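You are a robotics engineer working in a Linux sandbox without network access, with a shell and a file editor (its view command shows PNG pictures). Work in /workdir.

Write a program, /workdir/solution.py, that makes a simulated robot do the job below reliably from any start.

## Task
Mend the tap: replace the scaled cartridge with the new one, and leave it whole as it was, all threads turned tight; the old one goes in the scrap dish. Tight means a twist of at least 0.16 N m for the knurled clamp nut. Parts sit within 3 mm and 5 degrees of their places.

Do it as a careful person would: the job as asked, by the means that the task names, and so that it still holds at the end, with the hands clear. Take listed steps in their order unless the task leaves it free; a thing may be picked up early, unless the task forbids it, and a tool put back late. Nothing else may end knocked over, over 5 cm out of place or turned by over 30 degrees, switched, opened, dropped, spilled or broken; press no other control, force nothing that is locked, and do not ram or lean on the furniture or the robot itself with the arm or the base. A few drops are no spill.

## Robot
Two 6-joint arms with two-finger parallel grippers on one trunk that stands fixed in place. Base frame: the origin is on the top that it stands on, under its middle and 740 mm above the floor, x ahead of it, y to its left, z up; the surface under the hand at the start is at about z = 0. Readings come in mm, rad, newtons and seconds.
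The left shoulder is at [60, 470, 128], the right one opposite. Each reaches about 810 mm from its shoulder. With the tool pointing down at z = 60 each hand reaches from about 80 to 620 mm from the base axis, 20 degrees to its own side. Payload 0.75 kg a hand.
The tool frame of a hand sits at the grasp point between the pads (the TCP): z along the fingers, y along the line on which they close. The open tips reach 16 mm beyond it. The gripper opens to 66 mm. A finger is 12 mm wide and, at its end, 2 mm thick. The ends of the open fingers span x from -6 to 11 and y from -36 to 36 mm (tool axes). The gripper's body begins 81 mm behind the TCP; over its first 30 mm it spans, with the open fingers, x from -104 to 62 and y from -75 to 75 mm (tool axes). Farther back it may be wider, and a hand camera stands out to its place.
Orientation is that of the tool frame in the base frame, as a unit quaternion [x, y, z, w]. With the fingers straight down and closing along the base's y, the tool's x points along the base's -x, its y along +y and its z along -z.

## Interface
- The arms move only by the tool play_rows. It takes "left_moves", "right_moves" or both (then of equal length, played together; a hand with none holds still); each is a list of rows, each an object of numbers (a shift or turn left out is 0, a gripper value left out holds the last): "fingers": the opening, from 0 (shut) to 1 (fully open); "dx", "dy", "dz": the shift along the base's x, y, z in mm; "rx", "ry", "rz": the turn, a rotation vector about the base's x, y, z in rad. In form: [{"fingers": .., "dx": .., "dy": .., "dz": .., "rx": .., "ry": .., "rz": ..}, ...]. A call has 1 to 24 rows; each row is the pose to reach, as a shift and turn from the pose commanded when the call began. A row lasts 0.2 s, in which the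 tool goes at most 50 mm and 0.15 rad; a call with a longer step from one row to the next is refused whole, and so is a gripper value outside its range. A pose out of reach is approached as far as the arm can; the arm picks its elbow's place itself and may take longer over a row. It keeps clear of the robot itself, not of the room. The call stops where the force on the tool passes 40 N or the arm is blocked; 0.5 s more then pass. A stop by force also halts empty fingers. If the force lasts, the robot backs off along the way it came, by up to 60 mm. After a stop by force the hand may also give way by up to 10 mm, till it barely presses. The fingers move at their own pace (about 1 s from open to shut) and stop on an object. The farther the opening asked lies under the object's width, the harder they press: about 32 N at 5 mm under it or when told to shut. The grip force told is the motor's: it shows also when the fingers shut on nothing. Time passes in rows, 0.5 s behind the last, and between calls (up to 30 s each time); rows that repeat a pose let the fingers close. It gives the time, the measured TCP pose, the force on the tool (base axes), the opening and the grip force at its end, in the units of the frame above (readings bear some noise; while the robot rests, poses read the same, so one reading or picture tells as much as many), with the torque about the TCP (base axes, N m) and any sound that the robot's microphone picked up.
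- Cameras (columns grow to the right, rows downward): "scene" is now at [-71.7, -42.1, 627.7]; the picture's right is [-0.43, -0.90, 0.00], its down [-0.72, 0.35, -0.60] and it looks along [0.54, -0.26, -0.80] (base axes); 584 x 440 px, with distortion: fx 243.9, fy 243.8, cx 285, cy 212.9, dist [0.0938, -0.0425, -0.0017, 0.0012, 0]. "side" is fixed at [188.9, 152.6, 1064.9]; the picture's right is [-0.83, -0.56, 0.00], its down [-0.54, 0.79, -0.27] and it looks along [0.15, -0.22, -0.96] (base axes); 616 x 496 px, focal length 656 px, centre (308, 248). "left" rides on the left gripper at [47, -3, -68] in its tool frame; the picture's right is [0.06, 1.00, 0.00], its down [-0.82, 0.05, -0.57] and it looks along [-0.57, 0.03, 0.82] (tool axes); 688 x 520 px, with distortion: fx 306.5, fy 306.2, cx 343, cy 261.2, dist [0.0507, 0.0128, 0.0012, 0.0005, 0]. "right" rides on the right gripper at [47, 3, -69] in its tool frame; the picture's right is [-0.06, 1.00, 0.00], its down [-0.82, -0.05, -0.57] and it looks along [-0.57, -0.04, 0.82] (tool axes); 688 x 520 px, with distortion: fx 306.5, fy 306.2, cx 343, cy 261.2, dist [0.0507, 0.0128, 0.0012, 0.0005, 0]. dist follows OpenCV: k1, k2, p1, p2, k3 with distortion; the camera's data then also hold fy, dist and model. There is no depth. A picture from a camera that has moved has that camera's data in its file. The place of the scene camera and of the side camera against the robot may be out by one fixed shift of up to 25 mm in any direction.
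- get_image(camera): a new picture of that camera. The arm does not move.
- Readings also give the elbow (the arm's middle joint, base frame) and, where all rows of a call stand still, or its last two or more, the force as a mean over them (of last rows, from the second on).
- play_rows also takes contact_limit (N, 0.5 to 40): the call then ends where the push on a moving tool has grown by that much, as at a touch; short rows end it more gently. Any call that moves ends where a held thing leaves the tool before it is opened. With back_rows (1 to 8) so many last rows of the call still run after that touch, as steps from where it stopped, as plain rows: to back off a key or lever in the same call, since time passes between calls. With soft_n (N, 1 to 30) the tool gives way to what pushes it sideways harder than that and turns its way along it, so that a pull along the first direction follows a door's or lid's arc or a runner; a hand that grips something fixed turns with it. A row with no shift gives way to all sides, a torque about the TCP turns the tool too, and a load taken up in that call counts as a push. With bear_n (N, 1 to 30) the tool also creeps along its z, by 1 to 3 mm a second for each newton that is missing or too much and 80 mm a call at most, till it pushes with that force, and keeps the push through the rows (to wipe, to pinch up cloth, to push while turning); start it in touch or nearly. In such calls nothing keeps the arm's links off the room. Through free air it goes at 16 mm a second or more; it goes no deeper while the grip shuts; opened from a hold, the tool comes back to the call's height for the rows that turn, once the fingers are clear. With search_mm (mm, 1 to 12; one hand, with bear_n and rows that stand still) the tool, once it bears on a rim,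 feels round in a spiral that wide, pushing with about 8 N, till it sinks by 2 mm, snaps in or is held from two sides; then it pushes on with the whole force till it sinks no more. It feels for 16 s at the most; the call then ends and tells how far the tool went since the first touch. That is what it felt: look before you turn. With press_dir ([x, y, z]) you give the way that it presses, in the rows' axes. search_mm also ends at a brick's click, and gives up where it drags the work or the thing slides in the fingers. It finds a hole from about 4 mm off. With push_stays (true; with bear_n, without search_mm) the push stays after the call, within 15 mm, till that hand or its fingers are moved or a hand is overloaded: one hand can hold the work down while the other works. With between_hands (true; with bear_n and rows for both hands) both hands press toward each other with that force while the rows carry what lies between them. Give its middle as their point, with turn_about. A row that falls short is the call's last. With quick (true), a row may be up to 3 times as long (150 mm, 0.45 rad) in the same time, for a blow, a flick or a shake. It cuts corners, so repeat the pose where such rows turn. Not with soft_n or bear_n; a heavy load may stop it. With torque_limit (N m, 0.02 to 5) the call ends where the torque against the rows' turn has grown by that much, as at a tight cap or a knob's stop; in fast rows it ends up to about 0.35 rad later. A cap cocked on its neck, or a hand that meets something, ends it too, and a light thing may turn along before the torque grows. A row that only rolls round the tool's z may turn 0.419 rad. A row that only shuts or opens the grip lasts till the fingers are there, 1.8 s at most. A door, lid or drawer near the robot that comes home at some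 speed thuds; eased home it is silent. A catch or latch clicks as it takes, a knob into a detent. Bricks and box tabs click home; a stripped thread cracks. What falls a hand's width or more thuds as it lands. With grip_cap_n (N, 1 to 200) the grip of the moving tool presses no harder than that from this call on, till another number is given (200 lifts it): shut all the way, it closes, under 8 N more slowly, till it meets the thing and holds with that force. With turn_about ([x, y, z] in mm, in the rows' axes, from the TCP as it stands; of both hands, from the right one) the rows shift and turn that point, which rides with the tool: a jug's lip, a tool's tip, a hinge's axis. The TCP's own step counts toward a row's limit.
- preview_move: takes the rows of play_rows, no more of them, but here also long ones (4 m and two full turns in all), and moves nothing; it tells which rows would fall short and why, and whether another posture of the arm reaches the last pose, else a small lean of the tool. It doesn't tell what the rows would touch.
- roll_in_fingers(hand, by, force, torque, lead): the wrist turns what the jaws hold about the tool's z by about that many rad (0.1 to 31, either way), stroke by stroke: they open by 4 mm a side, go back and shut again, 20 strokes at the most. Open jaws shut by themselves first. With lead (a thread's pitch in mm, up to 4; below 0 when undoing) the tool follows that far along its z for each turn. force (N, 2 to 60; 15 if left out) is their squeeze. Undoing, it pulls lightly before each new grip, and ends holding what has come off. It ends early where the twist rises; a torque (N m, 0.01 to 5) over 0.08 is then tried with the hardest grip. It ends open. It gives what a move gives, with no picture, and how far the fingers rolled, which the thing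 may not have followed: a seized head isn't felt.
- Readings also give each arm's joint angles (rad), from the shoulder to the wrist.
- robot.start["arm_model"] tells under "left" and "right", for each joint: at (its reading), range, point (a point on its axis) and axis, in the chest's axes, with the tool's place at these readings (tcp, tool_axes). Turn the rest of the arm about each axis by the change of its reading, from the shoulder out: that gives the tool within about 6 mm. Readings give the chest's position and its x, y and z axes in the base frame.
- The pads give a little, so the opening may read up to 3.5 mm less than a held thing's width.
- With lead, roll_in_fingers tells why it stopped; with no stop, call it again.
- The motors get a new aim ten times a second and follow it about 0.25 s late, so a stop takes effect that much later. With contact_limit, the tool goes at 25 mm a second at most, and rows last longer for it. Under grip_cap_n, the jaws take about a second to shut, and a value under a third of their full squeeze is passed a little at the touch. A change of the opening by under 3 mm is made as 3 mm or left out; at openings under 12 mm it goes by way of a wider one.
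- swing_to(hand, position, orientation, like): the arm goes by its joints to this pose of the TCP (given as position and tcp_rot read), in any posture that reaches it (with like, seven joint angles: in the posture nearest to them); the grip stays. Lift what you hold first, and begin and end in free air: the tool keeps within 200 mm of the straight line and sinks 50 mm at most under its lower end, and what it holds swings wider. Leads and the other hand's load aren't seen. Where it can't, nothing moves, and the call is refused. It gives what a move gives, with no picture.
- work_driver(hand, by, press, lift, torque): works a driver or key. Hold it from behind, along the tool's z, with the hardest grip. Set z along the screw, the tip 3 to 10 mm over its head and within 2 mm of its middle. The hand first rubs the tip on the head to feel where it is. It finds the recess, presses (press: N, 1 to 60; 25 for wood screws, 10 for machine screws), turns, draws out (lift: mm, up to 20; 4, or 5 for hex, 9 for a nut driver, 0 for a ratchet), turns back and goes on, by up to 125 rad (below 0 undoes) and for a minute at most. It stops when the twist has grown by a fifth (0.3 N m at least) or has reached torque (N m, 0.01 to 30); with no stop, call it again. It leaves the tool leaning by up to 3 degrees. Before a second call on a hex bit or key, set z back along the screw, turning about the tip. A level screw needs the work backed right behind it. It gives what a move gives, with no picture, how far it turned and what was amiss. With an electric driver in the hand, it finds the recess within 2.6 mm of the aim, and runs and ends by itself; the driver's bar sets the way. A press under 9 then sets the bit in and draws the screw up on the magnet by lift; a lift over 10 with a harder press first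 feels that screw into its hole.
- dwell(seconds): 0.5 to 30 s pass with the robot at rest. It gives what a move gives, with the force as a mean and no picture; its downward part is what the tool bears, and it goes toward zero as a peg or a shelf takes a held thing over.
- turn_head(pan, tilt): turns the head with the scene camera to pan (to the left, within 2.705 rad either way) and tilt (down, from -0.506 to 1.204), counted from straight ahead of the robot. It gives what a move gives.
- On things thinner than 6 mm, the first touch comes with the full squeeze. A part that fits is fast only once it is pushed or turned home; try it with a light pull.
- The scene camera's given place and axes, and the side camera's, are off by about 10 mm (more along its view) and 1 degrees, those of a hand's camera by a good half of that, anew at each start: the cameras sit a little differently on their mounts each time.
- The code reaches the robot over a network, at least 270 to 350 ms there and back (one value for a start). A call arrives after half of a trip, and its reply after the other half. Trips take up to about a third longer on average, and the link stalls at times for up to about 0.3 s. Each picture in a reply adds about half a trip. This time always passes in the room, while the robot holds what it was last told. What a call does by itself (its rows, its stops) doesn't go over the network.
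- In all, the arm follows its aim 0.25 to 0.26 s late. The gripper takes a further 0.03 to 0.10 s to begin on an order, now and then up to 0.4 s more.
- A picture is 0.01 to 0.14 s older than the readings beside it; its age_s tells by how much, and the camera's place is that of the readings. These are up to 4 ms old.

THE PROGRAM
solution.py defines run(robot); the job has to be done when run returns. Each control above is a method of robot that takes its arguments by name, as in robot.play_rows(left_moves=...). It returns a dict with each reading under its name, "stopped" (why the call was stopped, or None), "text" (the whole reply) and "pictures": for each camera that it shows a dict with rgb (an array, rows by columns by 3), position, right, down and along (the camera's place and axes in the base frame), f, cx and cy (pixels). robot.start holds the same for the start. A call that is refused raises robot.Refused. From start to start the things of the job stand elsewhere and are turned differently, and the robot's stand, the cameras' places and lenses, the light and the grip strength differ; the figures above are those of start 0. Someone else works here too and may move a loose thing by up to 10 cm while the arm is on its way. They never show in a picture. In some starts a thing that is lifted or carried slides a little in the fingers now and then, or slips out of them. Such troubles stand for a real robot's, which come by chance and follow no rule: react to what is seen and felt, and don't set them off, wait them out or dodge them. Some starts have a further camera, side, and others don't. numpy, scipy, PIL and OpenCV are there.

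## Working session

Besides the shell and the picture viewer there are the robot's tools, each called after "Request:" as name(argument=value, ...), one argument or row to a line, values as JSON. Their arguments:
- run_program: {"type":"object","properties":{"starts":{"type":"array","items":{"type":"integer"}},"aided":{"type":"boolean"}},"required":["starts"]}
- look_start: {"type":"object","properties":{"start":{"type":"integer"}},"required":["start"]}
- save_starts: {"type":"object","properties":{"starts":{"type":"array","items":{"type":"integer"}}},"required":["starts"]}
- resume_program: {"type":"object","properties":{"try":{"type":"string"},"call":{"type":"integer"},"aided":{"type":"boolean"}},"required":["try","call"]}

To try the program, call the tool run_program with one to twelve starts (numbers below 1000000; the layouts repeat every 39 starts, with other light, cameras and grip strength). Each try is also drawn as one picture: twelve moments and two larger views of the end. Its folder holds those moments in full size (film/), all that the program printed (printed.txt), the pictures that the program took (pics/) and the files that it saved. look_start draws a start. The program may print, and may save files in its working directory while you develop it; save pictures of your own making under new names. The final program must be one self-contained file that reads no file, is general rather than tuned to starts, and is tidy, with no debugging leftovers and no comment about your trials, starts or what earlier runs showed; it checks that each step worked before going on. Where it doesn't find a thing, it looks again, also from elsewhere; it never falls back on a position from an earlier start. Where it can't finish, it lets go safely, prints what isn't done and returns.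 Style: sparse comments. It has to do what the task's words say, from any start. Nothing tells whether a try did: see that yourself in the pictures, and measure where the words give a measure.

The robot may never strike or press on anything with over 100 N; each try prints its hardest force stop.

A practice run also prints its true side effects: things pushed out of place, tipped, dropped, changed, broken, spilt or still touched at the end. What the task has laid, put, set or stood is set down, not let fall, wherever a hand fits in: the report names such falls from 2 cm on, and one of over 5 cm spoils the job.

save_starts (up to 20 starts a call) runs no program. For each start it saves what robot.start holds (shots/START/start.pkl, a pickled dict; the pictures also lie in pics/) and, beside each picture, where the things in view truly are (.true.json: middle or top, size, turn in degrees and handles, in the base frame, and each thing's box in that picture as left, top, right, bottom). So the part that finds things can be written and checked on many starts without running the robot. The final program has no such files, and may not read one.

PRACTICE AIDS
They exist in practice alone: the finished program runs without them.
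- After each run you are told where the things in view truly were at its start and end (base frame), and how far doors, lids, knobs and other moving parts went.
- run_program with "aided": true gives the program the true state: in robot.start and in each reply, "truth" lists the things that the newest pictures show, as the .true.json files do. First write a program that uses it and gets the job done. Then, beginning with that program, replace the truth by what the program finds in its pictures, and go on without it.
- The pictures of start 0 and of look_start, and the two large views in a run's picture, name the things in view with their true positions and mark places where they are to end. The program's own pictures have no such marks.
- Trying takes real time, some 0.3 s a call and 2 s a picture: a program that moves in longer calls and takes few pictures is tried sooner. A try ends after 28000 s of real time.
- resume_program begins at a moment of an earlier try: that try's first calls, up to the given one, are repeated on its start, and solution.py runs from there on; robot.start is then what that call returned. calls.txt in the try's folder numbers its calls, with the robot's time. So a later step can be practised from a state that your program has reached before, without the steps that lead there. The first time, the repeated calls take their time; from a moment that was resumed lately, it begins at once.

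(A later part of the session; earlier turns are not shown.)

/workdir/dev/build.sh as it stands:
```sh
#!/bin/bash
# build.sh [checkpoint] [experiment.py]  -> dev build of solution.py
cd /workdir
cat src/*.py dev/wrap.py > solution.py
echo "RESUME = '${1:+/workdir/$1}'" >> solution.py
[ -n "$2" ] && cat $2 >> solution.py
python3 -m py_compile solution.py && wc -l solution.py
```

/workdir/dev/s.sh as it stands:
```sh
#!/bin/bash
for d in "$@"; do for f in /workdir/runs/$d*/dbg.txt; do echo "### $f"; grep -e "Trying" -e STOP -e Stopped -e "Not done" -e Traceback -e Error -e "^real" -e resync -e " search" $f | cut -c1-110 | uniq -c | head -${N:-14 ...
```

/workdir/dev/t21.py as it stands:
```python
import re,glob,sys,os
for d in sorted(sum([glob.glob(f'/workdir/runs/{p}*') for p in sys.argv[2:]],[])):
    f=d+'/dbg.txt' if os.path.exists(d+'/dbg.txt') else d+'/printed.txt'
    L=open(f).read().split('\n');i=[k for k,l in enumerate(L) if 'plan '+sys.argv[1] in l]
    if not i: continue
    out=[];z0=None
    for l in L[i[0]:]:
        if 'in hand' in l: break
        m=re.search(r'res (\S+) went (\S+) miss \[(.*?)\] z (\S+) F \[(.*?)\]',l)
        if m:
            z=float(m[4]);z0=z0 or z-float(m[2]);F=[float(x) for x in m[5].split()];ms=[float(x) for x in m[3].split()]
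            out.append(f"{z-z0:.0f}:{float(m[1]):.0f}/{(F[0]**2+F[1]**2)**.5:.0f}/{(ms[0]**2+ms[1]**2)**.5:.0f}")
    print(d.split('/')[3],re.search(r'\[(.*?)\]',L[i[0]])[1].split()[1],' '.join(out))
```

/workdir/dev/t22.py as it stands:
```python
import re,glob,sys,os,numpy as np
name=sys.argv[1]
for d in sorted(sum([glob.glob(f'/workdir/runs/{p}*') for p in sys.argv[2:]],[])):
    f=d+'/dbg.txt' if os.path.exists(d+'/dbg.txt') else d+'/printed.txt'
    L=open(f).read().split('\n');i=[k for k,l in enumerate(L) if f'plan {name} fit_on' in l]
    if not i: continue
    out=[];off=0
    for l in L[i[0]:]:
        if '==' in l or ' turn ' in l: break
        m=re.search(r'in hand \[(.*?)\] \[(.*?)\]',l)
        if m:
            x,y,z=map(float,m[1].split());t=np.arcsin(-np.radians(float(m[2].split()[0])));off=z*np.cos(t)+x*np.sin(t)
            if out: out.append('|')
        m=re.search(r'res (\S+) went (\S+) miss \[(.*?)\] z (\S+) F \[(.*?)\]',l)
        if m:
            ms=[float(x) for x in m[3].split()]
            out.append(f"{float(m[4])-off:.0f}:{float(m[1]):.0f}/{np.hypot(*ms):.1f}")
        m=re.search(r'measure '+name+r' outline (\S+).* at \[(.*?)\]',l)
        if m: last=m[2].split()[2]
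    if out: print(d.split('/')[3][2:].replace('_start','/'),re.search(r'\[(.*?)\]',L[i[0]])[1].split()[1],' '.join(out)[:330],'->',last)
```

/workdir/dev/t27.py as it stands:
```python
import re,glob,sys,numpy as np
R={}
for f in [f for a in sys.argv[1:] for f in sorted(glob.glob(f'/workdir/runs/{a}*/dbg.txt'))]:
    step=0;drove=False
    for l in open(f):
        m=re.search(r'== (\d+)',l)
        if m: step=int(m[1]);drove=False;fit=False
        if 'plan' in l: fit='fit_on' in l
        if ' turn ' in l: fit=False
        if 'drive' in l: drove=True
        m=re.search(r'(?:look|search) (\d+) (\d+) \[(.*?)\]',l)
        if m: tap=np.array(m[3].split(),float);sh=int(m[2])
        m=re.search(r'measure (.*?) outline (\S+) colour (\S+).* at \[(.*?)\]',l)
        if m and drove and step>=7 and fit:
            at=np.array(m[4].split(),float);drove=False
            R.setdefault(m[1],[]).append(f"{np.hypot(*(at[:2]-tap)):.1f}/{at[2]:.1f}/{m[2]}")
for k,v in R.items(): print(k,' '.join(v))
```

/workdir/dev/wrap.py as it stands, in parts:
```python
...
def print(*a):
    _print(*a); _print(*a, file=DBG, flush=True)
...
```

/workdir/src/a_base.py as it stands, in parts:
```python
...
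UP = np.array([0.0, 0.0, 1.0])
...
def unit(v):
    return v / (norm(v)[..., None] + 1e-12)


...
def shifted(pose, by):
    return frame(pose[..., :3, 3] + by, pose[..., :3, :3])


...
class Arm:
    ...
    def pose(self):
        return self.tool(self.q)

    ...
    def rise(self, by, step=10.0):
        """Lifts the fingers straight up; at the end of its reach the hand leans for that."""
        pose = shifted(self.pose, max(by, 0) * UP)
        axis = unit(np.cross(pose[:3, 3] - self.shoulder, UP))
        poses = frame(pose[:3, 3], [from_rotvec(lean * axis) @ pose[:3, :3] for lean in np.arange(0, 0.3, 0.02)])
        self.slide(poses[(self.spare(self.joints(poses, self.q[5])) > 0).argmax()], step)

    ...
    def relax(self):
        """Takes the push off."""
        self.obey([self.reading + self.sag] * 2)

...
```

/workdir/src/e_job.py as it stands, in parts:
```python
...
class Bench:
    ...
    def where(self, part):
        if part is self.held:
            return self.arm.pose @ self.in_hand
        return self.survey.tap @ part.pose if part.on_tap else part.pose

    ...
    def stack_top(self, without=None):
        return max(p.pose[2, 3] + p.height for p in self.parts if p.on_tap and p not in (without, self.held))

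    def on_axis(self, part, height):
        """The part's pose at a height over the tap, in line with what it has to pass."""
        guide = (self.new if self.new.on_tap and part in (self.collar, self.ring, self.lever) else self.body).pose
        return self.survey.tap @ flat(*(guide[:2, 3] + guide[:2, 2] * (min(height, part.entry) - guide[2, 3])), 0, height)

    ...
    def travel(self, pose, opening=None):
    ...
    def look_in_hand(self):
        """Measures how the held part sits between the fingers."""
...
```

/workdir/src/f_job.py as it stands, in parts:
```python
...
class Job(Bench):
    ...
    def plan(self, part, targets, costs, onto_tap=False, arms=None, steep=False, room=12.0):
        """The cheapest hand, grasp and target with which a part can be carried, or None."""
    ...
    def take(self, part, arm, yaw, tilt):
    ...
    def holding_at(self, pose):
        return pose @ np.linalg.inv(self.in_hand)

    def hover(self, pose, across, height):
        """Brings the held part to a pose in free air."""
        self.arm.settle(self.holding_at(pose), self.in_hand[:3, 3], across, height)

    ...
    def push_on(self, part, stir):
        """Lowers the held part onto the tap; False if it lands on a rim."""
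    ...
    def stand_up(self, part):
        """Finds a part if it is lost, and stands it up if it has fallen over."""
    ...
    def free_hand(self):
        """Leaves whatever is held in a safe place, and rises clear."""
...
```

```bash
cd /workdir; ls runs/029_start111/*.pkl; grep "plan limiter ring fit_on" runs/0{27,29,30}*/dbg.txt | cut -c1-140; cat > dev/x22.py <<'E'
def trial(job, off, stir):
    part = job.ring
    if not job.held:
        job.stand_up(part)
        job.take(part, *job.plan(part, job.on_axis(part, part.seat)[None], np.zeros(1), True, steep=True)[:3])
        job.travel(job.holding_at(job.on_axis(part, job.stack_top() + 10)))
        job.look_in_hand()
        job.hover(job.on_axis(part, job.stack_top() + 10), 2.0, 6.0)
    arm = job.arm
    x = unit(arm.pose[:3, 0] * (1, 1, 0)); y = np.cross(UP, x)
    true_axis = job.on_axis
    job.on_axis = lambda p, h: shifted(true_axis(p, h), off[0] * x + off[1] * y)
    try: ok = job.push_on(part, stir)
    finally: del job.on_axis
    h = job.where(part)[2, 3]
    arm.relax()
    arm.rise(part.entry + 12 - job.where(part)[2, 3])
    job.look_in_hand()
    lean = np.degrees(job.where(part)[:3, 2] @ x)
    print('TRIAL', off, stir, ok, round(h, 1), 'lean', round(lean, 1), job.in_hand[:3, 3])
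    if abs(lean) > 9 or job.in_hand[2, 3] < 18:
        arm.rise(25); job.free_hand()
TODO = [(off, s) for s in (True, False) for off in ((1.6, 0), (-1.6, 0), (0, 1.6), (1.3, -1.3))]
def trials(job):
    while TODO:
        trial(job, *TODO.pop(0))
    return True
def _steps(job):
    return [('x', None)] * 10 + [('trials', partial(trials, job))]
E
```

```text
runs/029_start111/ck00_0.pkl
runs/029_start111/ck01_38.pkl
runs/029_start111/ck02_59.pkl
runs/029_start111/ck03_83.pkl
runs/029_start111/ck04_110.pkl
runs/029_start111/ck05_179.pkl
runs/029_start111/ck06_202.pkl
runs/029_start111/ck06_240.pkl
runs/029_start111/ck07_260.pkl
runs/029_start111/ck08_287.pkl
runs/029_start111/ck09_324.pkl
runs/029_start111/ck10_422.pkl
runs/029_start111/ck11_489.pkl
runs/029_start111/ck12_520.pkl
runs/029_start111/ck13_559.pkl
runs/027_start103/dbg.txt: 395 p77   plan limiter ring fit_on left [-28.79   8.  ] [340.15 -10.77 149.  ]
runs/027_start112/dbg.txt: 392 p77   plan limiter ring fit_on right [70.59  0.  ] [260.23 -67.47 149.  ]
runs/027_start47/dbg.txt: 440 p88   plan limiter ring fit_on left [-86.64   0.  ] [360.31 100.41 149.  ]
runs/027_start47/dbg.txt: 449 p91   plan limiter ring fit_on left [-95.67   0.  ] [361.46  99.49 149.  ]
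runs/027_start62/dbg.txt: 386 p77   plan limiter ring fit_on right [60.78  0.  ] [345.66 -82.17 149.  ]
runs/029_start111/dbg.txt: 422 p81   plan limiter ring fit_on right [28.5  4. ] [356.68 -43.46 149.  ]
runs/030_start122/dbg.txt: 428 p80   plan limiter ring fit_on left [-76.64   4.  ] [339.2   15.28 149.  ]
runs/030_start127/dbg.txt: 426 p87   plan limiter ring fit_on left [-21.94   0.  ] [341.11 128.56 149.  ]
runs/030_start127/dbg.txt: 437 p91   plan limiter ring fit_on left [-101.88    4.  ] [341.91 127.89 149.  ]
runs/030_start137/dbg.txt: 390 p77   plan limiter ring fit_on left [-44.73   4.  ] [274.75 -23.18 149.  ]
runs/030_start145/dbg.txt: 442 p87   plan limiter ring fit_on left [-28.85   8.  ] [392.49  30.89 149.  ]
runs/030_start145/dbg.txt: 451 p90   plan limiter ring fit_on left [-111.44   12.  ] [392.24  28.94 149.  ]
runs/030_start151/dbg.txt: 387 p77   plan limiter ring fit_on right [70.37  0.  ] [260.48 -68.09 149.  ]
```

```bash
cd /workdir && dev/build.sh runs/029_start111/ck10_422.pkl dev/x22.py
```

```text
1862 solution.py
```

Request:
resume_program(
  try="029_start111",
  call=422,
  aided=true,
)

```text
start 111: the program ran to its end; ended at 1036 s after 162 calls; force stops 1, the hardest at 40 N; side effects: mixer limiter is still touched; picture: runs/032_start111/film.png
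truly, at the start (base frame, mm): mixer tap body middle [337.0, -14.0, 62.0], turned -65.0 degrees; new cartridge middle [444.0, -160.0, 45.0], turned -152.0 degrees; chrome shroud middle [351.0, -44.0, 129.0], turned -65.0 degrees; tap lever middle [336.0, -11.0, 179.0], turned -65.0 degrees; scrap dish top [267.0, -228.0, 12.0], turned -90.0 degrees; blue pyjama top middle [360.0, 542.0, 36.0], its own corners (two of the hem, then the upper outer ends) [[355.0, 621.0, 5.0], [364.0, 549.0, 5.0], [261.0, 492.0, 5.0], [436.0, 596.0, 5.0]], the middle of its top edge [338.0, 458.0, 9.0], 20% lying open; scrap dish middle [267.0, -228.0, 19.0], turned -90.0 degrees; washing tub middle [350.0, 545.0, 42.0], turned 180.0 degrees; green work board middle [345.0, 23.0, 4.0], turned -90.0 degrees; peg tray middle [340.0, -460.0, 15.0], turned -90.0 degrees; peg middle [225.0, -450.0, 8.0], turned -100.0 degrees; leaflet middle [635.0, 4.0, 133.0], turned -90.0 degrees
truly, at the end (base frame, mm): mixer tap body middle [337.0, -17.0, 62.0], turned -65.0 degrees; new cartridge middle [350.0, -47.0, 135.0], turned -152.0 degrees; thrust collar middle [350.0, -47.0, 138.0], turned -60.0 degrees; heat limiter ring middle [346.0, -46.0, 191.0], turned -69.0 degrees; knurled clamp nut middle [351.0, -47.0, 125.0], turned 128.0 degrees; chrome shroud middle [417.0, -277.0, 39.0], turned -66.0 degrees; tap lever middle [204.0, -68.0, 27.0], turned -65.0 degrees; scaled cartridge middle [266.0, -229.0, 49.0], turned -35.0 degrees; scrap dish top [266.0, -228.0, 12.0], turned -90.0 degrees; green work board middle [345.0, 22.0, 4.0], turned -90.0 degrees; scrap dish middle [266.0, -228.0, 19.0], turned -90.0 degrees; blue pyjama top middle [360.0, 542.0, 36.0], its own corners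 (two of the hem, then the upper outer ends) [[355.0, 621.0, 5.0], [364.0, 549.0, 5.0], [261.0, 492.0, 5.0], [436.0, 596.0, 5.0]], the middle of its top edge [338.0, 458.0, 9.0], 20% lying open; leaflet middle [635.0, 4.0, 133.0], turned -90.0 degrees; washing tub middle [350.0, 545.0, 42.0], turned 180.0 degrees
TRIAL (1.6, 0) True True 147.6 lean 0.1 [ 0.94 -0.14 18.57]
TRIAL (-1.6, 0) True True 147.9 lean 0.2 [ 0.11 -0.06 19.87]
TRIAL (0, 1.6) True True 146.9 lean -0.2 [ 0.82  0.02 18.64]
TRIAL (1.3, -1.3) True True 147.8 lean 0.4 [ 0.62 -0.14 18.72]
TRIAL (1.6, 0) False True 147.6 lean 0.4 [ 0.43 -0.14 18.47]
TRIAL (-1.6, 0) False True 147.8 lean 0.9 [ 0.03 -0.05 18.99]
TRIAL (0, 1.6) False True 147.1 lean 0.7 [ 0.14 -0.2  18.77]
TRIAL (1.3, -1.3) False False 170.0 lean 0.1 [ 0.43 -0.02 18.28]
real 545 cpu 11 calls 162 pics 12 t 1035
```

```bash
cd /workdir && grep -n -B14 -A3 STOP runs/032_start111/dbg.txt | cut -c1-150
```

```text
(no output)
```

```bash
cd /workdir && grep -c . runs/032_start111/dbg.txt; grep -n -B9 -A3 STOP runs/029_start111/dbg.txt | cut -c1-150; python3 dev/t21.py "old cartridge" 027 029 030 | cut -c1-220;  python3 dev/t21.py "shroud" 027 029 030 | cut -c1-220; dev/build.sh
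```

```text
222
275- 217 p50        drive lag 28.13 res 12.93 went 3.53 miss [-0.01  0.08] z 144.52 F [  4.9   8.5 -12.8] 28.3 poppop
276- 218 p50        drive lag 31.6 res 16.62 went 0.03 miss [-0.14 -0.03] z 144.55 F [ -2.4  -3.3 -19.3] 28.3 poppop
277- 219 p50        drive lag 35.21 res 17.2 went -0.1 miss [-0.2  -0.11] z 144.44 F [  5.1   6.3 -17.4] 28.3 poppop
278- 220 p50        drive lag 38.73 res 13.81 went -0.02 miss [-0.52 -0.05] z 144.42 F [  7.2  13.3 -12.6] 28.3 poppop
279- 221 p50        drive lag 44.11 res 22.63 went 1.62 miss [-1.78  0.08] z 146.04 F [  3.    4.1 -23.4] 28.3 poppop
280- 222 p50        drive lag 43.11 res 17.51 went 4.5 miss [-2.66 -0.41] z 150.54 F [  9.2  14.4 -15.8] 28.3 poppop
281- 223 p50        drive lag 46.61 res 20.61 went 0.0 miss [-2.75 -0.4 ] z 150.54 F [ 11.1  17.  -18.2] 28.3 poppop
282- 224 p50        drive lag 48.48 res 20.92 went 1.63 miss [-3.25 -0.32] z 152.17 F [ 13.2  19.5 -17.8] 28.3 poppop
283- 225 p50        drive lag 50.6 res 21.08 went 1.38 miss [-3.05 -0.27] z 153.55 F [ 17.2  24.9 -16.5] 28.3 poppop
284: 226 p50     STOP stopped in row 3 (right hand): the force on the tool passed its limit at 40 N (the readings are from after the stop); the comman
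285- 226 p50        drive lag inf res -4.39 went 14.56 miss [-1.58 -2.52] z 168.12 F [1.4 1.8 2.9] 28.3 poppop
286-Trying again: the old cartridge won't come off
287- 227 p50     resync [ -2.41 -25.01  -4.25   2.5   -1.27   0.91]
027_start103 4. 0:-2/2/0 0:0/7/0 3:11/18/1 4:8/5/0 8:10/5/0 9:11/9/0 22:3/6/4
027_start111 0. 1:15/17/2 2:14/14/2 2:11/27/2 3:12/24/1 5:17/20/0 7:14/9/1 9:17/15/2 12:15/8/2 13:15/3/2 31:3/2/4
027_start112 0. 1:11/4/1 4:14/1/1 6:14/2/1 6:13/4/1 13:12/4/0 27:5/1/3
027_start47 0. 0:12/6/0 2:12/1/2 2:12/1/1 4:18/7/1 4:15/7/1 4:18/2/1 5:17/7/0 5:20/6/0 6:23/7/0 8:24/5/2 13:21/10/3 48:4/0/5
027_start62 0. 1:10/6/1 6:9/1/1 11:7/4/0 14:8/2/0 19:4/2/1
029_start111 0. 1:13/13/1 1:5/20/1 1:5/15/1 1:8/14/1 5:13/10/0 5:17/4/0 5:17/8/0 5:14/15/1 6:23/5/2 11:18/17/3 11:21/20/3 13:21/24/3 14:21/30/3 28:-4/2/3
030_start122 12. 0:11/5/1 6:12/11/1 7:5/21/1 7:8/16/1 14:7/20/1 21:2/3/4
030_start127 0. 1:10/3/1 4:14/3/1 6:15/1/1 8:14/1/0 9:15/2/0 14:13/2/1 29:4/1/3
030_start137 0. 0:9/13/0 1:15/8/1 1:16/1/1 1:18/2/1 2:19/1/1 3:20/1/1 5:19/2/0 8:20/0/1 9:19/18/1 12:19/11/1 42:3/4/4
030_start145 8. 0:-2/20/0 2:5/18/0 4:4/13/1 7:7/20/1 10:5/16/1 18:0/3/3
030_start150 0. 1:10/9/0 3:11/19/1 3:7/1/1 3:11/2/1 6:13/6/0 7:13/4/0 13:12/1/1 29:4/3/2
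030_start151 0. 1:14/7/1 5:16/3/1 5:15/2/1 6:15/2/1 7:17/0/1 13:14/3/0 31:3/2/3
027_start103 12. 4:1/11/1 9:4/1/1 15:5/2/1 20:1/16/1
027_start111 0. 3:4/3/0 10:1/13/1 16:2/10/1 21:0/12/1
027_start112 0. 0:7/1/0 6:5/1/0 10:5/1/1 13:5/3/1 18:4/1/0 21:5/2/1
027_start47 0. 0:9/5/0 7:5/1/1 10:5/0/0 13:5/1/1 16:4/2/0 19:5/0/0
027_start62 0. 5:5/2/0 14:3/1/0 21:4/1/1
029_start111 0. 0:4/7/0 7:5/1/0 10:2/9/1 15:2/13/0 21:1/11/1
030_start122 8. 7:3/4/0 16:-1/17/1 25:-0/15/0
030_start127 0. 5:4/2/1 12:4/0/1 20:4/1/1
030_start137 0. 0:12/3/0 9:4/2/1 17:5/3/0 28:0/16/1
030_start145 12. 4:5/2/1 13:-1/17/0 21:-1/16/1
030_start150 0. 3:3/1/0 10:0/16/0 19:-0/18/0
030_start151 0. 5:0/9/1 8:5/4/1 15:2/8/1 23:3/1/1
1833 solution.py
```

Request:
run_program(
  starts=[189,159,43,46,48,50,51,52],
)

```text
start 189: the program ran to its end; ended at 958 s after 499 calls; force stops 0; side effects: none; picture: runs/033_start189/film.png
truly, at the start (base frame, mm): mixer tap body middle [337.0, -14.0, 62.0], turned -65.0 degrees; new cartridge middle [444.0, -160.0, 45.0], turned -152.0 degrees; chrome shroud middle [351.0, -44.0, 129.0], turned -65.0 degrees; tap lever middle [336.0, -11.0, 179.0], turned -65.0 degrees; scrap dish top [267.0, -228.0, 12.0], turned -90.0 degrees; blue pyjama top middle [360.0, 542.0, 36.0], its own corners (two of the hem, then the upper outer ends) [[355.0, 621.0, 5.0], [364.0, 549.0, 5.0], [261.0, 492.0, 5.0], [436.0, 596.0, 5.0]], the middle of its top edge [338.0, 458.0, 9.0], 20% lying open; scrap dish middle [267.0, -228.0, 19.0], turned -90.0 degrees; washing tub middle [350.0, 545.0, 42.0], turned 180.0 degrees; green work board middle [345.0, 23.0, 4.0], turned -90.0 degrees; peg tray middle [340.0, -460.0, 15.0], turned -90.0 degrees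; peg middle [225.0, -450.0, 8.0], turned -100.0 degrees; leaflet middle [635.0, 4.0, 133.0], turned -90.0 degrees
truly, at the end (base frame, mm): mixer tap body middle [336.0, -16.0, 62.0], turned -65.0 degrees; new cartridge middle [349.0, -46.0, 135.0], turned -153.0 degrees; thrust collar middle [349.0, -46.0, 138.0], turned -61.0 degrees; heat limiter ring middle [349.0, -46.0, 153.0], turned -65.0 degrees; knurled clamp nut middle [350.0, -45.0, 125.0], turned 142.0 degrees; chrome shroud middle [350.0, -45.0, 129.0], turned -66.0 degrees; tap lever middle [334.0, -13.0, 179.0], turned -64.0 degrees; scaled cartridge middle [267.0, -230.0, 49.0], turned -65.0 degrees; scrap dish top [267.0, -228.0, 12.0], turned -90.0 degrees; blue pyjama top middle [360.0, 542.0, 36.0], its own corners (two of the hem, then the upper outer ends) [[355.0, 621.0, 5.0], [364.0, 549.0, 5.0], [261.0, 492.0, 5.0], [436.0, 596.0, 5.0]], the middle of its top edge [338.0, 458.0, 9.0], 20% lying open; washing tub middle [350.0, 545.0, 42.0], turned 180.0 degrees; peg tray middle [340.0, -460.0, 15.0], turned -90.0 degrees; peg middle [225.0, -450.0, 8.0], turned -100.0 degrees; scrap dish middle [267.0, -228.0, 19.0], turned -90.0 degrees
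real 1680 cpu 55 calls 499 pics 94 t 958

start 159: the program ran to its end; ended at 1018 s after 546 calls; force stops 0; side effects: none; picture: runs/033_start159/film.png
truly, at the start (base frame, mm): mixer tap body middle [385.0, 88.0, 62.0], turned -62.0 degrees; new cartridge middle [336.0, -75.0, 45.0], turned -24.0 degrees; chrome shroud middle [400.0, 59.0, 129.0], turned -62.0 degrees; tap lever middle [383.0, 91.0, 179.0], turned -62.0 degrees; scrap dish top [240.0, -179.0, 12.0], turned -94.0 degrees; scrap dish middle [240.0, -179.0, 19.0], turned -94.0 degrees; green work board middle [337.0, 65.0, 4.0], turned -94.0 degrees; leaflet middle [635.0, 50.0, 133.0], turned -90.0 degrees
truly, at the end (base frame, mm): mixer tap body middle [383.0, 90.0, 62.0], turned -63.0 degrees; new cartridge middle [397.0, 62.0, 135.0], turned -25.0 degrees; chrome shroud middle [397.0, 61.0, 129.0], turned -62.0 degrees; tap lever middle [381.0, 93.0, 179.0], turned -62.0 degrees; scaled cartridge middle [243.0, -176.0, 49.0], turned -62.0 degrees; scrap dish top [239.0, -178.0, 12.0], turned -94.0 degrees; blue pyjama top middle [360.0, 542.0, 36.0], its own corners (two of the hem, then the upper outer ends) [[355.0, 621.0, 5.0], [364.0, 549.0, 5.0], [261.0, 492.0, 5.0], [436.0, 596.0, 5.0]], the middle of its top edge [338.0, 458.0, 9.0], 20% lying open; washing tub middle [350.0, 545.0, 42.0], turned 180.0 degrees; peg tray middle [340.0, -460.0, 15.0], turned -90.0 degrees; peg middle [225.0, -450.0, 8.0], turned -100.0 degrees; scrap dish middle [239.0, -178.0, 19.0], turned -94.0 degrees
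real 1778 cpu 59 calls 546 pics 100 t 1018

start 43: the program ran to its end; ended at 1007 s after 530 calls; force stops 0; side effects: none; picture: runs/033_start43/film.png
truly, at the start (base frame, mm): mixer tap body middle [242.0, 19.0, 62.0], turned -87.0 degrees; new cartridge middle [383.0, -250.0, 45.0], turned 62.0 degrees; chrome shroud middle [244.0, -14.0, 129.0], turned -87.0 degrees; tap lever middle [241.0, 22.0, 179.0], turned -87.0 degrees; scrap dish top [269.0, -301.0, 12.0], turned -85.0 degrees; scrap dish middle [269.0, -301.0, 19.0], turned -85.0 degrees; green work board middle [327.0, -45.0, 4.0], turned -85.0 degrees; leaflet middle [635.0, -50.0, 133.0], turned -90.0 degrees
truly, at the end (base frame, mm): mixer tap body middle [241.0, 18.0, 62.0], turned -87.0 degrees; new cartridge middle [243.0, -15.0, 135.0], turned 63.0 degrees; chrome shroud middle [243.0, -15.0, 129.0], turned -84.0 degrees; tap lever middle [241.0, 21.0, 179.0], turned -87.0 degrees; scaled cartridge middle [270.0, -301.0, 49.0], turned -86.0 degrees; scrap dish top [269.0, -301.0, 12.0], turned -85.0 degrees; blue pyjama top middle [360.0, 442.0, 36.0], its own corners (two of the hem, then the upper outer ends) [[355.0, 521.0, 5.0], [364.0, 449.0, 5.0], [261.0, 392.0, 5.0], [436.0, 496.0, 5.0]], the middle of its top edge [338.0, 358.0, 9.0], 20% lying open; washing tub middle [350.0, 445.0, 42.0], turned 180.0 degrees; peg tray middle [340.0, -560.0, 15.0], turned -90.0 degrees; peg middle [225.0, -550.0, 8.0], turned -100.0 degrees; scrap dish middle [269.0, -301.0, 19.0], turned -85.0 degrees
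real 1646 cpu 56 calls 530 pics 95 t 1007

start 46: the program ran to its end; ended at 977 s after 527 calls; force stops 0; side effects: none; picture: runs/033_start46/film.png
truly, at the start (base frame, mm): mixer tap body middle [355.0, 64.0, 62.0], turned -106.0 degrees; new cartridge middle [453.0, -93.0, 45.0], turned -122.0 degrees; chrome shroud middle [346.0, 33.0, 129.0], turned -106.0 degrees; tap lever middle [356.0, 68.0, 179.0], turned -106.0 degrees; scrap dish top [268.0, -220.0, 12.0], turned -87.0 degrees; green work board middle [336.0, 33.0, 4.0], turned -87.0 degrees; scrap dish middle [268.0, -220.0, 19.0], turned -87.0 degrees; leaflet middle [632.0, 93.0, 133.0], turned -89.0 degrees
truly, at the end (base frame, mm): mixer tap body middle [349.0, 62.0, 62.0], turned -110.0 degrees; new cartridge middle [337.0, 32.0, 135.0], turned -128.0 degrees; chrome shroud middle [338.0, 32.0, 129.0], turned -116.0 degrees; tap lever middle [350.0, 66.0, 179.0], turned -110.0 degrees; scaled cartridge middle [268.0, -204.0, 49.0], turned -108.0 degrees; scrap dish top [268.0, -220.0, 12.0], turned -87.0 degrees; blue pyjama top middle [360.0, 542.0, 36.0], its own corners (two of the hem, then the upper outer ends) [[355.0, 621.0, 5.0], [364.0, 549.0, 5.0], [261.0, 492.0, 5.0], [436.0, 596.0, 5.0]], the middle of its top edge [338.0, 458.0, 9.0], 20% lying open; washing tub middle [350.0, 545.0, 42.0], turned 180.0 degrees; peg tray middle [340.0, -460.0, 15.0], turned -90.0 degrees; peg middle [225.0, -450.0, 8.0], turned -100.0 degrees; scrap dish middle [268.0, -220.0, 19.0], turned -87.0 degrees
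real 1645 cpu 57 calls 527 pics 96 t 977

start 48: the program ran to its end; ended at 945 s after 531 calls; force stops 0; side effects: none; picture: runs/033_start48/film.png
truly, at the start (base frame, mm): mixer tap body middle [331.0, 114.0, 62.0], turned -62.0 degrees; new cartridge middle [332.0, -22.0, 45.0], turned 95.0 degrees; chrome shroud middle [346.0, 85.0, 129.0], turned -62.0 degrees; tap lever middle [330.0, 117.0, 179.0], turned -62.0 degrees; scrap dish top [245.0, -177.0, 12.0], turned -94.0 degrees; peg tray middle [340.0, -460.0, 15.0], turned -90.0 degrees; peg middle [225.0, -450.0, 8.0], turned -100.0 degrees; green work board middle [341.0, 67.0, 4.0], turned -94.0 degrees; scrap dish middle [245.0, -177.0, 19.0], turned -94.0 degrees; leaflet middle [635.0, 50.0, 133.0], turned -90.0 degrees; blue pyjama top middle [359.0, 542.0, 36.0], its own corners (two of the hem, then the upper outer ends) [[354.0, 621.0, 5.0], [364.0, 549.0, 5.0], [261.0, 493.0, 5.0], [436.0, 597.0, 5.0]], the middle of its top edge [338.0, 458.0, 9.0], 20% lying open
truly, at the end (base frame, mm): mixer tap body middle [331.0, 115.0, 62.0], turned -62.0 degrees; new cartridge middle [346.0, 86.0, 135.0], turned 95.0 degrees; chrome shroud middle [346.0, 86.0, 129.0], turned -63.0 degrees; tap lever middle [329.0, 118.0, 179.0], turned -62.0 degrees; scaled cartridge middle [247.0, -177.0, 49.0], turned -62.0 degrees; scrap dish top [245.0, -177.0, 12.0], turned -94.0 degrees; blue pyjama top middle [359.0, 542.0, 36.0], its own corners (two of the hem, then the upper outer ends) [[354.0, 621.0, 5.0], [364.0, 549.0, 5.0], [261.0, 493.0, 5.0], [436.0, 597.0, 5.0]], the middle of its top edge [338.0, 458.0, 9.0], 20% lying open; washing tub middle [350.0, 545.0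, 42.0], turned 180.0 degrees; peg tray middle [340.0, -460.0, 15.0], turned -90.0 degrees; peg middle [225.0, -450.0, 8.0], turned -100.0 degrees; scrap dish middle [245.0, -177.0, 19.0], turned -94.0 degrees
real 1591 cpu 57 calls 531 pics 100 t 945

start 50: the program ran to its end; ended at 976 s after 534 calls; force stops 0; side effects: none; picture: runs/033_start50/film.png
truly, at the start (base frame, mm): mixer tap body middle [340.0, 102.0, 62.0], turned -66.0 degrees; new cartridge middle [359.0, -126.0, 45.0], turned -147.0 degrees; chrome shroud middle [353.0, 72.0, 129.0], turned -66.0 degrees; tap lever middle [338.0, 105.0, 179.0], turned -66.0 degrees; scrap dish top [245.0, -189.0, 12.0], turned -93.0 degrees; scrap dish middle [245.0, -189.0, 19.0], turned -93.0 degrees; green work board middle [339.0, 56.0, 4.0], turned -93.0 degrees; leaflet middle [635.0, 50.0, 133.0], turned -90.0 degrees
truly, at the end (base frame, mm): mixer tap body middle [340.0, 102.0, 62.0], turned -66.0 degrees; new cartridge middle [353.0, 73.0, 135.0], turned -148.0 degrees; chrome shroud middle [353.0, 72.0, 129.0], turned -66.0 degrees; tap lever middle [338.0, 105.0, 179.0], turned -66.0 degrees; scaled cartridge middle [247.0, -188.0, 49.0], turned -66.0 degrees; scrap dish top [245.0, -189.0, 12.0], turned -93.0 degrees; blue pyjama top middle [360.0, 542.0, 36.0], its own corners (two of the hem, then the upper outer ends) [[355.0, 621.0, 5.0], [364.0, 549.0, 5.0], [261.0, 492.0, 5.0], [436.0, 596.0, 5.0]], the middle of its top edge [338.0, 458.0, 9.0], 20% lying open; washing tub middle [350.0, 545.0, 42.0], turned 180.0 degrees; peg tray middle [340.0, -460.0, 15.0], turned -90.0 degrees; peg middle [225.0, -450.0, 8.0], turned -100.0 degrees; scrap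 dish middle [245.0, -189.0, 19.0], turned -93.0 degrees
real 1652 cpu 60 calls 534 pics 104 t 976

start 51: the program ran to its end; ended at 952 s after 527 calls; force stops 0; side effects: none; picture: runs/033_start51/film.png
truly, at the start (base frame, mm): mixer tap body middle [257.0, 117.0, 62.0], turned -87.0 degrees; new cartridge middle [416.0, -136.0, 45.0], turned -53.0 degrees; chrome shroud middle [259.0, 84.0, 129.0], turned -87.0 degrees; tap lever middle [257.0, 120.0, 179.0], turned -87.0 degrees; scrap dish top [278.0, -190.0, 12.0], turned -87.0 degrees; peg tray middle [340.0, -460.0, 15.0], turned -90.0 degrees; green work board middle [347.0, 63.0, 4.0], turned -87.0 degrees; peg middle [225.0, -450.0, 8.0], turned -100.0 degrees; scrap dish middle [278.0, -190.0, 19.0], turned -87.0 degrees; leaflet middle [645.0, 29.0, 133.0], turned -90.0 degrees
truly, at the end (base frame, mm): mixer tap body middle [257.0, 117.0, 62.0], turned -87.0 degrees; new cartridge middle [259.0, 84.0, 135.0], turned -55.0 degrees; chrome shroud middle [259.0, 84.0, 129.0], turned -88.0 degrees; tap lever middle [257.0, 120.0, 179.0], turned -87.0 degrees; scaled cartridge middle [280.0, -183.0, 49.0], turned -87.0 degrees; scrap dish top [278.0, -190.0, 12.0], turned -88.0 degrees; blue pyjama top middle [359.0, 542.0, 36.0], its own corners (two of the hem, then the upper outer ends) [[354.0, 621.0, 5.0], [364.0, 549.0, 5.0], [261.0, 493.0, 5.0], [436.0, 597.0, 5.0]], the middle of its top edge [338.0, 458.0, 9.0], 20% lying open; washing tub middle [350.0, 545.0, 42.0], turned 180.0 degrees; peg tray middle [340.0, -460.0, 15.0], turned -90.0 degrees; peg middle [225.0, -450.0, 8.0], turned -100.0 degrees; scrap dish middle [278.0, -190.0, 19.0], turned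 -88.0 degrees
Trying again: the clamp nut isn't in its place
real 1689 cpu 56 calls 527 pics 96 t 952

start 52: the program ran to its end; ended at 935 s after 502 calls; force stops 0; side effects: none; picture: runs/033_start52/film.png
truly, at the start (base frame, mm): mixer tap body middle [290.0, 68.0, 62.0], turned -55.0 degrees; new cartridge middle [439.0, -135.0, 45.0], turned -162.0 degrees; chrome shroud middle [308.0, 41.0, 129.0], turned -55.0 degrees; tap lever middle [288.0, 71.0, 179.0], turned -55.0 degrees; scrap dish top [238.0, -239.0, 12.0], turned -94.0 degrees; scrap dish middle [238.0, -239.0, 19.0], turned -94.0 degrees; green work board middle [335.0, 5.0, 4.0], turned -94.0 degrees; leaflet middle [635.0, 50.0, 133.0], turned -90.0 degrees
truly, at the end (base frame, mm): mixer tap body middle [289.0, 68.0, 62.0], turned -55.0 degrees; new cartridge middle [308.0, 42.0, 135.0], turned -163.0 degrees; chrome shroud middle [308.0, 42.0, 129.0], turned -55.0 degrees; tap lever middle [288.0, 71.0, 179.0], turned -56.0 degrees; scaled cartridge middle [240.0, -235.0, 49.0], turned -56.0 degrees; scrap dish top [238.0, -239.0, 12.0], turned -94.0 degrees; blue pyjama top middle [360.0, 542.0, 36.0], its own corners (two of the hem, then the upper outer ends) [[355.0, 621.0, 5.0], [364.0, 549.0, 5.0], [261.0, 492.0, 5.0], [436.0, 596.0, 5.0]], the middle of its top edge [338.0, 458.0, 9.0], 20% lying open; washing tub middle [350.0, 545.0, 42.0], turned 180.0 degrees; peg tray middle [340.0, -460.0, 15.0], turned -90.0 degrees; peg middle [225.0, -450.0, 8.0], turned -100.0 degrees; scrap dish middle [238.0, -239.0, 19.0], turned -94.0 degrees
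real 1655 cpu 56 calls 502 pics 94 t 935
```

```bash
cd /workdir; dev/s.sh 033; python3 dev/t22.py "thrust collar" 033 | cut -c1-220; python3 dev/t22.py "clamp nut" 033 | cut -c1-200; for f in runs/033*/dbg.txt; do echo $f $(grep " turn " $f | tail -3 | sed 's/.*turn [-0-9.]* \[\([^]]*\)\].*/\1/' | awk '{print $3}') stems $(grep " stem " $f | sed 's/.*stem [0-9.]* //' | tr '\n' ' '); done; python3 dev/t27.py 033
```

```text
### /workdir/runs/033_start159/dbg.txt
      1    6 p2      search 74 100 [389.77  90.09] -61.96 [-0.02 -0.   -0.    0.01 -0.01  0.01]
      1    8 p3      search 84 100 [387.9   93.69] -62.26 [-0.36  0.14 -0.01 -0.23 -0.07  0.01]
      1   23 p10     search 56 57 [401.96  61.9 ] 118.03 [-0.03 -0.01  0.    0.06  0.01 -0.01]
      1   25 p11     search 71 84 [400.85  62.52] 118.15 [ 0.11 -0.05 -0.28  0.04 -0.18 -0.05]
      1 real 1778 cpu 59 calls 546 pics 100 t 1018
### /workdir/runs/033_start189/dbg.txt
      1    6 p2      search 57 100 [339.92  -7.2 ] -65.24 [-0.02  0.   -0.    0.03 -0.    0.02]
      1    8 p3      search 70 100 [339.06  -7.16] -64.97 [-0.07  0.11  0.11 -0.04  0.11  0.03]
      1   24 p10     search 71 74 [352.97 -45.17] 115.0 [-0.03 -0.02  0.01  0.08 -0.01 -0.  ]
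      1   26 p11     search 76 77 [355.46 -43.65] 115.29 [-0.21  0.35 -0.01 -0.13 -0.22  0.01]
      1 real 1680 cpu 55 calls 499 pics 94 t 958
### /workdir/runs/033_start43/dbg.txt
      1    6 p2      search 79 100 [244.43  23.34] -86.94 [-0.01 -0.   -0.   -0.   -0.    0.01]
      1    8 p3      search 54 93 [244.61  22.48] -87.08 [-0.14 -0.    0.04 -0.11  0.07  0.11]
      1   23 p10     search 52 56 [246.17 -14.56] 93.19 [ 0.02 -0.   -0.01 -0.04 -0.03 -0.02]
      1   25 p11     search 39 63 [248.82 -15.49] 92.85 [-0.02  0.33  0.48 -0.12  0.18  0.06]
      1   60 p22     search 39 43 [253.29 -15.91] 92.82 [ 0.69  0.42  0.58  0.33  0.39 -0.27]
      1   64 p23     search 48 54 [248.77 -16.87] 92.96 [-0.31  0.32  0.05 -0.03 -0.14  0.02]
      1  190 p47     search 25 27 [252.84 -15.14] 92.87 [ 0.22  0.89  0.76 -0.19  0.49 -0.16]
      1  427 p83     search 26 28 [251.84 -15.92] 92.88 [ 0.34  0.13  0.14 -0.32  0.18 -0.38]
      1 real 1646 cpu 56 calls 530 pics 95 t 1007
### /workdir/runs/033_start46/dbg.txt
      1    6 p2      search 72 100 [344.71  31.98] 74.91 [ 0.02  0.   -0.01 -0.04 -0.01 -0.01]
      1    8 p3      search 52 100 [347.32  32.71] 74.85 [ 0.28  0.07  0.04 -0.06  0.03 -0.08]
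      1   10 p4      search 80 100 [347.34  32.67] 74.87 [ 0.14  0.   -0.   -0.13 -0.02 -0.19]
      1   24 p10     search 70 70 [348.4   33.41] 74.72 [ 0.01  0.01 -0.03 -0.05  0.03  0.05]
      1   26 p11     search 40 63 [347.18  34.23] 74.87 [0.19 0.1  0.35 0.03 0.27 0.01]
      1  317 p70     resync [  0.3  -21.53   0.88   0.95  -9.58   0.42]
      1  337 p74     search 53 53 [337.3   35.27] 70.27 [-0.15 -0.16 -0.1   0.01  0.02 -0.2 ]
      1  480 p90     resync [ -0.98 -29.76   8.2    6.24  -7.42  -0.17]
      1 real 1645 cpu 57 calls 527 pics 96 t 977
### /workdir/runs/033_start48/dbg.txt
      1    6 p2      search 69 91 [330.68 121.6 ] -63.28 [ 0.03  0.01 -0.01 -0.02 -0.04 -0.04]
      1    8 p3      search 85 100 [339.63 121.6 ] -62.25 [-0.25  0.09  0.13 -0.12  0.09  0.03]
      1   23 p10     search 57 57 [348.97  90.56] 118.55 [-0.01 -0.   -0.   -0.01  0.01 -0.02]
      1   25 p11     search 63 63 [351.88  89.06] 118.27 [-0.12  0.1   0.15 -0.12  0.03  0.09]
      1 real 1591 cpu 57 calls 531 pics 100 t 945
### /workdir/runs/033_start50/dbg.txt
      1    6 p2      search 78 100 [344.74 100.73] -64.96 [-0.02  0.   -0.   -0.01  0.    0.03]
      1    8 p3      search 80 100 [340.32 103.  ] -65.81 [-0.38  0.31  0.12 -0.28  0.02  0.02]
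      1   23 p10     search 56 56 [347.29  73.2 ] 115.01 [-0.01 -0.02  0.01  0.05  0.01 -0.03]
      1   25 p11     search 55 64 [354.17  69.52] 114.28 [-0.29 -0.16  0.06  0.05  0.06  0.29]
      1 real 1652 cpu 60 calls 534 pics 104 t 976
### /workdir/runs/033_start51/dbg.txt
      1    6 p2      search 67 98 [278.07 115.22] -86.23 [-0.01 -0.   -0.01 -0.07 -0.01 -0.01]
      1    8 p3      search 55 100 [276.91 116.39] -86.76 [-0.25  0.4   0.3  -0.17  0.14  0.18]
      1   10 p4      search 80 100 [279.59 117.37] -86.34 [-0.28  0.28  0.2  -0.28  0.04 -0.17]
      1   23 p10     search 52 52 [260.27  83.31] 94.12 [ 0.01  0.01 -0.01 -0.01 -0.01 -0.03]
      1   25 p11     search 43 65 [264.56  81.87] 93.66 [-0.42 -0.17  0.17  0.1   0.27  0.6 ]
      1  199 p49     search 48 48 [263.07  82.71] 93.41 [-0.45 -0.75 -0.48 -0.36 -0.15 -0.02]
      1  268 p59     search 28 30 [268.51  86.54] 93.57 [ 0.29  0.1   0.35  0.14  0.29 -0.15]
      1 Trying again: the clamp nut isn't in its place
      1 real 1689 cpu 56 calls 527 pics 96 t 952
### /workdir/runs/033_start52/dbg.txt
      1    6 p2      search 76 100 [291.13  66.78] -55.3 [ 0.01  0.01 -0.   -0.05 -0.01 -0.  ]
      1    8 p3      search 83 100 [292.84  67.4 ] -55.05 [-0.24 -0.13 -0.13 -0.08 -0.07  0.08]
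      1   24 p10     search 62 67 [308.43  41.13] 125.34 [-0.   -0.    0.    0.03 -0.   -0.02]
      1   27 p11     search 60 66 [314.15  38.16] 124.68 [-0.45 -0.25  0.02 -0.03  0.15  0.22]
      1  181 p43     resync [ -1.15  -6.81 -36.86   0.56  14.78   2.68]
      1  260 p58     resync [ -0.16 -26.85  -0.82  -2.98  -3.56  -3.62]
      1 real 1655 cpu 56 calls 502 pics 94 t 935
3/159 0. 152:-3/1.5 150:-3/0.9 147:-2/0.5 146:-3/0.3 145:-7/0.3 145:-0/1.1 141:-3/0.8 138:-2/0.9 135:-1/0.5 135:-1/0.5 135:-0/0.5 134:7/0.6 146:-2/1.7 142:-2/2.0 140:-2/1.8 140:0/1.7 140:3/1.7 140:6/2.0 140:14/1.6 -> 134
3/189 16. 149:-3/1.0 149:-3/2.0 149:1/3.3 148:1/2.3 146:1/1.6 143:1/1.2 141:1/1.2 139:3/0.9 133:2/1.3 133:5/1.1 133:6/1.1 133:4/1.2 133:11/1.2 -> 134.
3/43 0. 152:-3/2.2 151:-5/3.3 150:-6/0.8 147:-4/0.9 148:-7/0.9 145:-4/0.3 143:-1/0.9 137:-2/0.9 134:1/0.7 134:-0/0.1 134:2/0.1 134:6/0.2 -> 134.
3/46 0. 150:-4/1.0 149:-3/0.8 149:-3/0.2 146:-2/0.8 143:-3/1.2 140:-2/1.2 138:-1/1.2 134:1/0.9 134:3/0.7 133:1/0.4 133:6/0.4 -> 134.
3/48 0. 152:-5/2.2 151:-4/0.1 150:-4/0.6 148:-2/0.3 140:-1/0.5 137:1/0.4 135:1/0.4 133:3/0.4 133:6/0.5 133:9/0.6 -> 134.
3/50 0. 153:-3/1.5 152:-4/1.3 150:-3/1.0 149:-4/2.4 146:-3/0.3 144:-4/0.8 141:-1/0.9 139:-1/0.6 134:-1/1.0 133:7/0.7 -> 134.
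3/51 0. 150:1/0.4 148:-0/1.7 147:-1/0.9 144:-2/0.4 143:-0/0.3 143:2/0.2 139:-3/0.4 137:2/0.3 135:1/0.3 134:3/0.4 133:7/0.3 -> 134.
3/52 0. 150:-3/0.8 147:-5/0.9 146:-4/0.3 144:-5/0.9 145:-2/1.2 144:-4/0.6 143:1/1.0 141:1/1.1 136:-1/1.3 135:2/1.7 133:7/0.9 -> 134.
3/159 4. 120:-3/0.4 110:-5/0.3 110:-1/0.3 110:4/0.2 110:8/0.2 106:1/0.0 -> 109.16
3/189 0. 115:-4/0.4 112:-5/0.9 110:-2/0.5 110:-1/0.5 110:5/0.5 109:0/0.1 -> 109.47
3/43 0. 118:-4/1.2 113:-4/0.7 110:-4/0.6 109:-1/0.1 109:4/0.1 109:6/0.1 103:4/0.4 -> 109.26
3/46 0. 117:-6/0.9 110:-4/0.7 109:-4/0.9 109:-0/1.0 109:3/0.9 109:7/0.9 104:-2/0.1 -> 109.2
3/48 0. 115:1/0.2 114:2/0.8 109:2/0.3 109:9/0.3 104:4/0.1 -> 109.08
3/50 0. 117:0/0.4 115:1/1.1 113:1/0.1 109:4/0.4 109:10/0.4 101:9/0.1 -> 109.25
3/51 0. 117:2/1.2 117:5/1.1 116:12/2.4 | 119:-1/1.2 117:-1/0.7 117:0/0.8 114:-0/1.8 112:4/0.6 112:6/0.5 -> 112.29
3/52 0. 117:1/1.6 112:-0/1.3 109:5/0.9 109:12/0.8 106:5/0.1 -> 109.09
runs/033_start159/dbg.txt 0.34 0.36 0.41 stems [-0.79 0.59] [-0.3 1.24] [-0.14 1.09] [-0.09 0.92] [-0.59 1.13] [-0.54 0.68]
runs/033_start189/dbg.txt 0.36 0.35 0.37 stems [-0.47 -0.91] [-0.3 0.08] [-0.57 0.7 ] [-0.49 0.3 ] [-0.15 -0.36] [-0.23 -0.57]
runs/033_start43/dbg.txt 0.35 0.36 0.36 stems [ 0.21 -0.41] [-0.37 0.67] [-0.34 0.42] [0.12 0.31] [-0.14 -0.14] [-0.12 0. ]
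runs/033_start46/dbg.txt 0.32 0.34 0.38 stems [-0.09 -1.21] [-1.11 -0.08] [-1.26 0.77] [-0.79 -0.09] [-1.22 0.08] [-1. -0.22]
runs/033_start48/dbg.txt 0.29 0.36 0.36 stems [-0.34 0.36] [-0.42 0.37] [-0.23 0.23] [-0.23 0.45] [-0.2 0.48] [-0.2 0.54]
runs/033_start50/dbg.txt 0.32 0.34 0.4 stems [-0.22 -0.25] [-1.35 1.41] [-0.65 0.69] [-0.46 0.46] [-0.31 0.88] [-0.22 0.68]
runs/033_start51/dbg.txt 0.34 0.37 0.36 stems [-0.79 -2.44] [-0.62 -1.98] [0.54 0.23] [1. 0.14] [1.13 0.23]
runs/033_start52/dbg.txt 0.32 0.38 0.35 stems [ 0.2 -1.2] [0.08 0.67] [0.2 1.02] [0.09 0.7 ] [-0.1 1.13] [0. 0.68]
new cartridge 0.0/98.6/0.63 0.0/98.4/0.73 0.0/98.8/0.73 0.0/99.5/0.65 0.0/98.0/0.68 0.0/98.1/0.7 0.0/99.3/0.63 0.0/98.4/0.66
thrust collar 2.1/136.6/0.7 1.3/134.7/0.71 0.1/134.4/0.69 0.9/135.1/0.76 1.2/135.5/0.68 0.5/134.7/0.71 2.0/135.1/0.74 1.7/133.9/0.73 0.8/134.7/0.75
clamp nut 0.4/108.7/0.63 0.2/108.8/0.67 0.3/108.5/0.65 0.7/108.3/0.63 0.8/107.6/0.63 0.3/109.1/0.69 3.4/124.4/0.58 0.7/112.3/0.7 0.1/108.6/0.67
limiter ring 2.1/150.7/0.51 1.4/150.4/0.67 0.6/150.0/0.69 2.5/152.5/0.63 2.1/151.9/0.63 2.0/151.4/0.63 1.6/150.8/0.58 0.9/150.2/0.57 1.4/150.2/0.6 1.3/149.7/0.61 1.4/149.5/0.7
shroud 0.5/98.1/0.56 0.8/97.6/0.59 0.8/98.2/0.65 0.7/97.3/0.65 0.9/97.3/0.62 0.6/97.5/0.66 0.6/97.8/0.66 0.7/98.4/0.64 0.8/97.7/0.66
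lever 1.1/161.9/0.56 0.6/160.4/0.55 0.1/161.6/0.64 0.3/160.3/0.63 0.5/160.9/0.59 0.5/159.7/0.55 0.9/161.3/0.59 1.1/159.8/0.59 0.4/161.4/0.58 0.4/160.2/0.57 0.3/161.1/0.62 0.2/160.2/0.61 0.7/161.6/0.64 0.3/160.2/0.64 0.3/160.8/0.61 0.8/159.5/0.63
```

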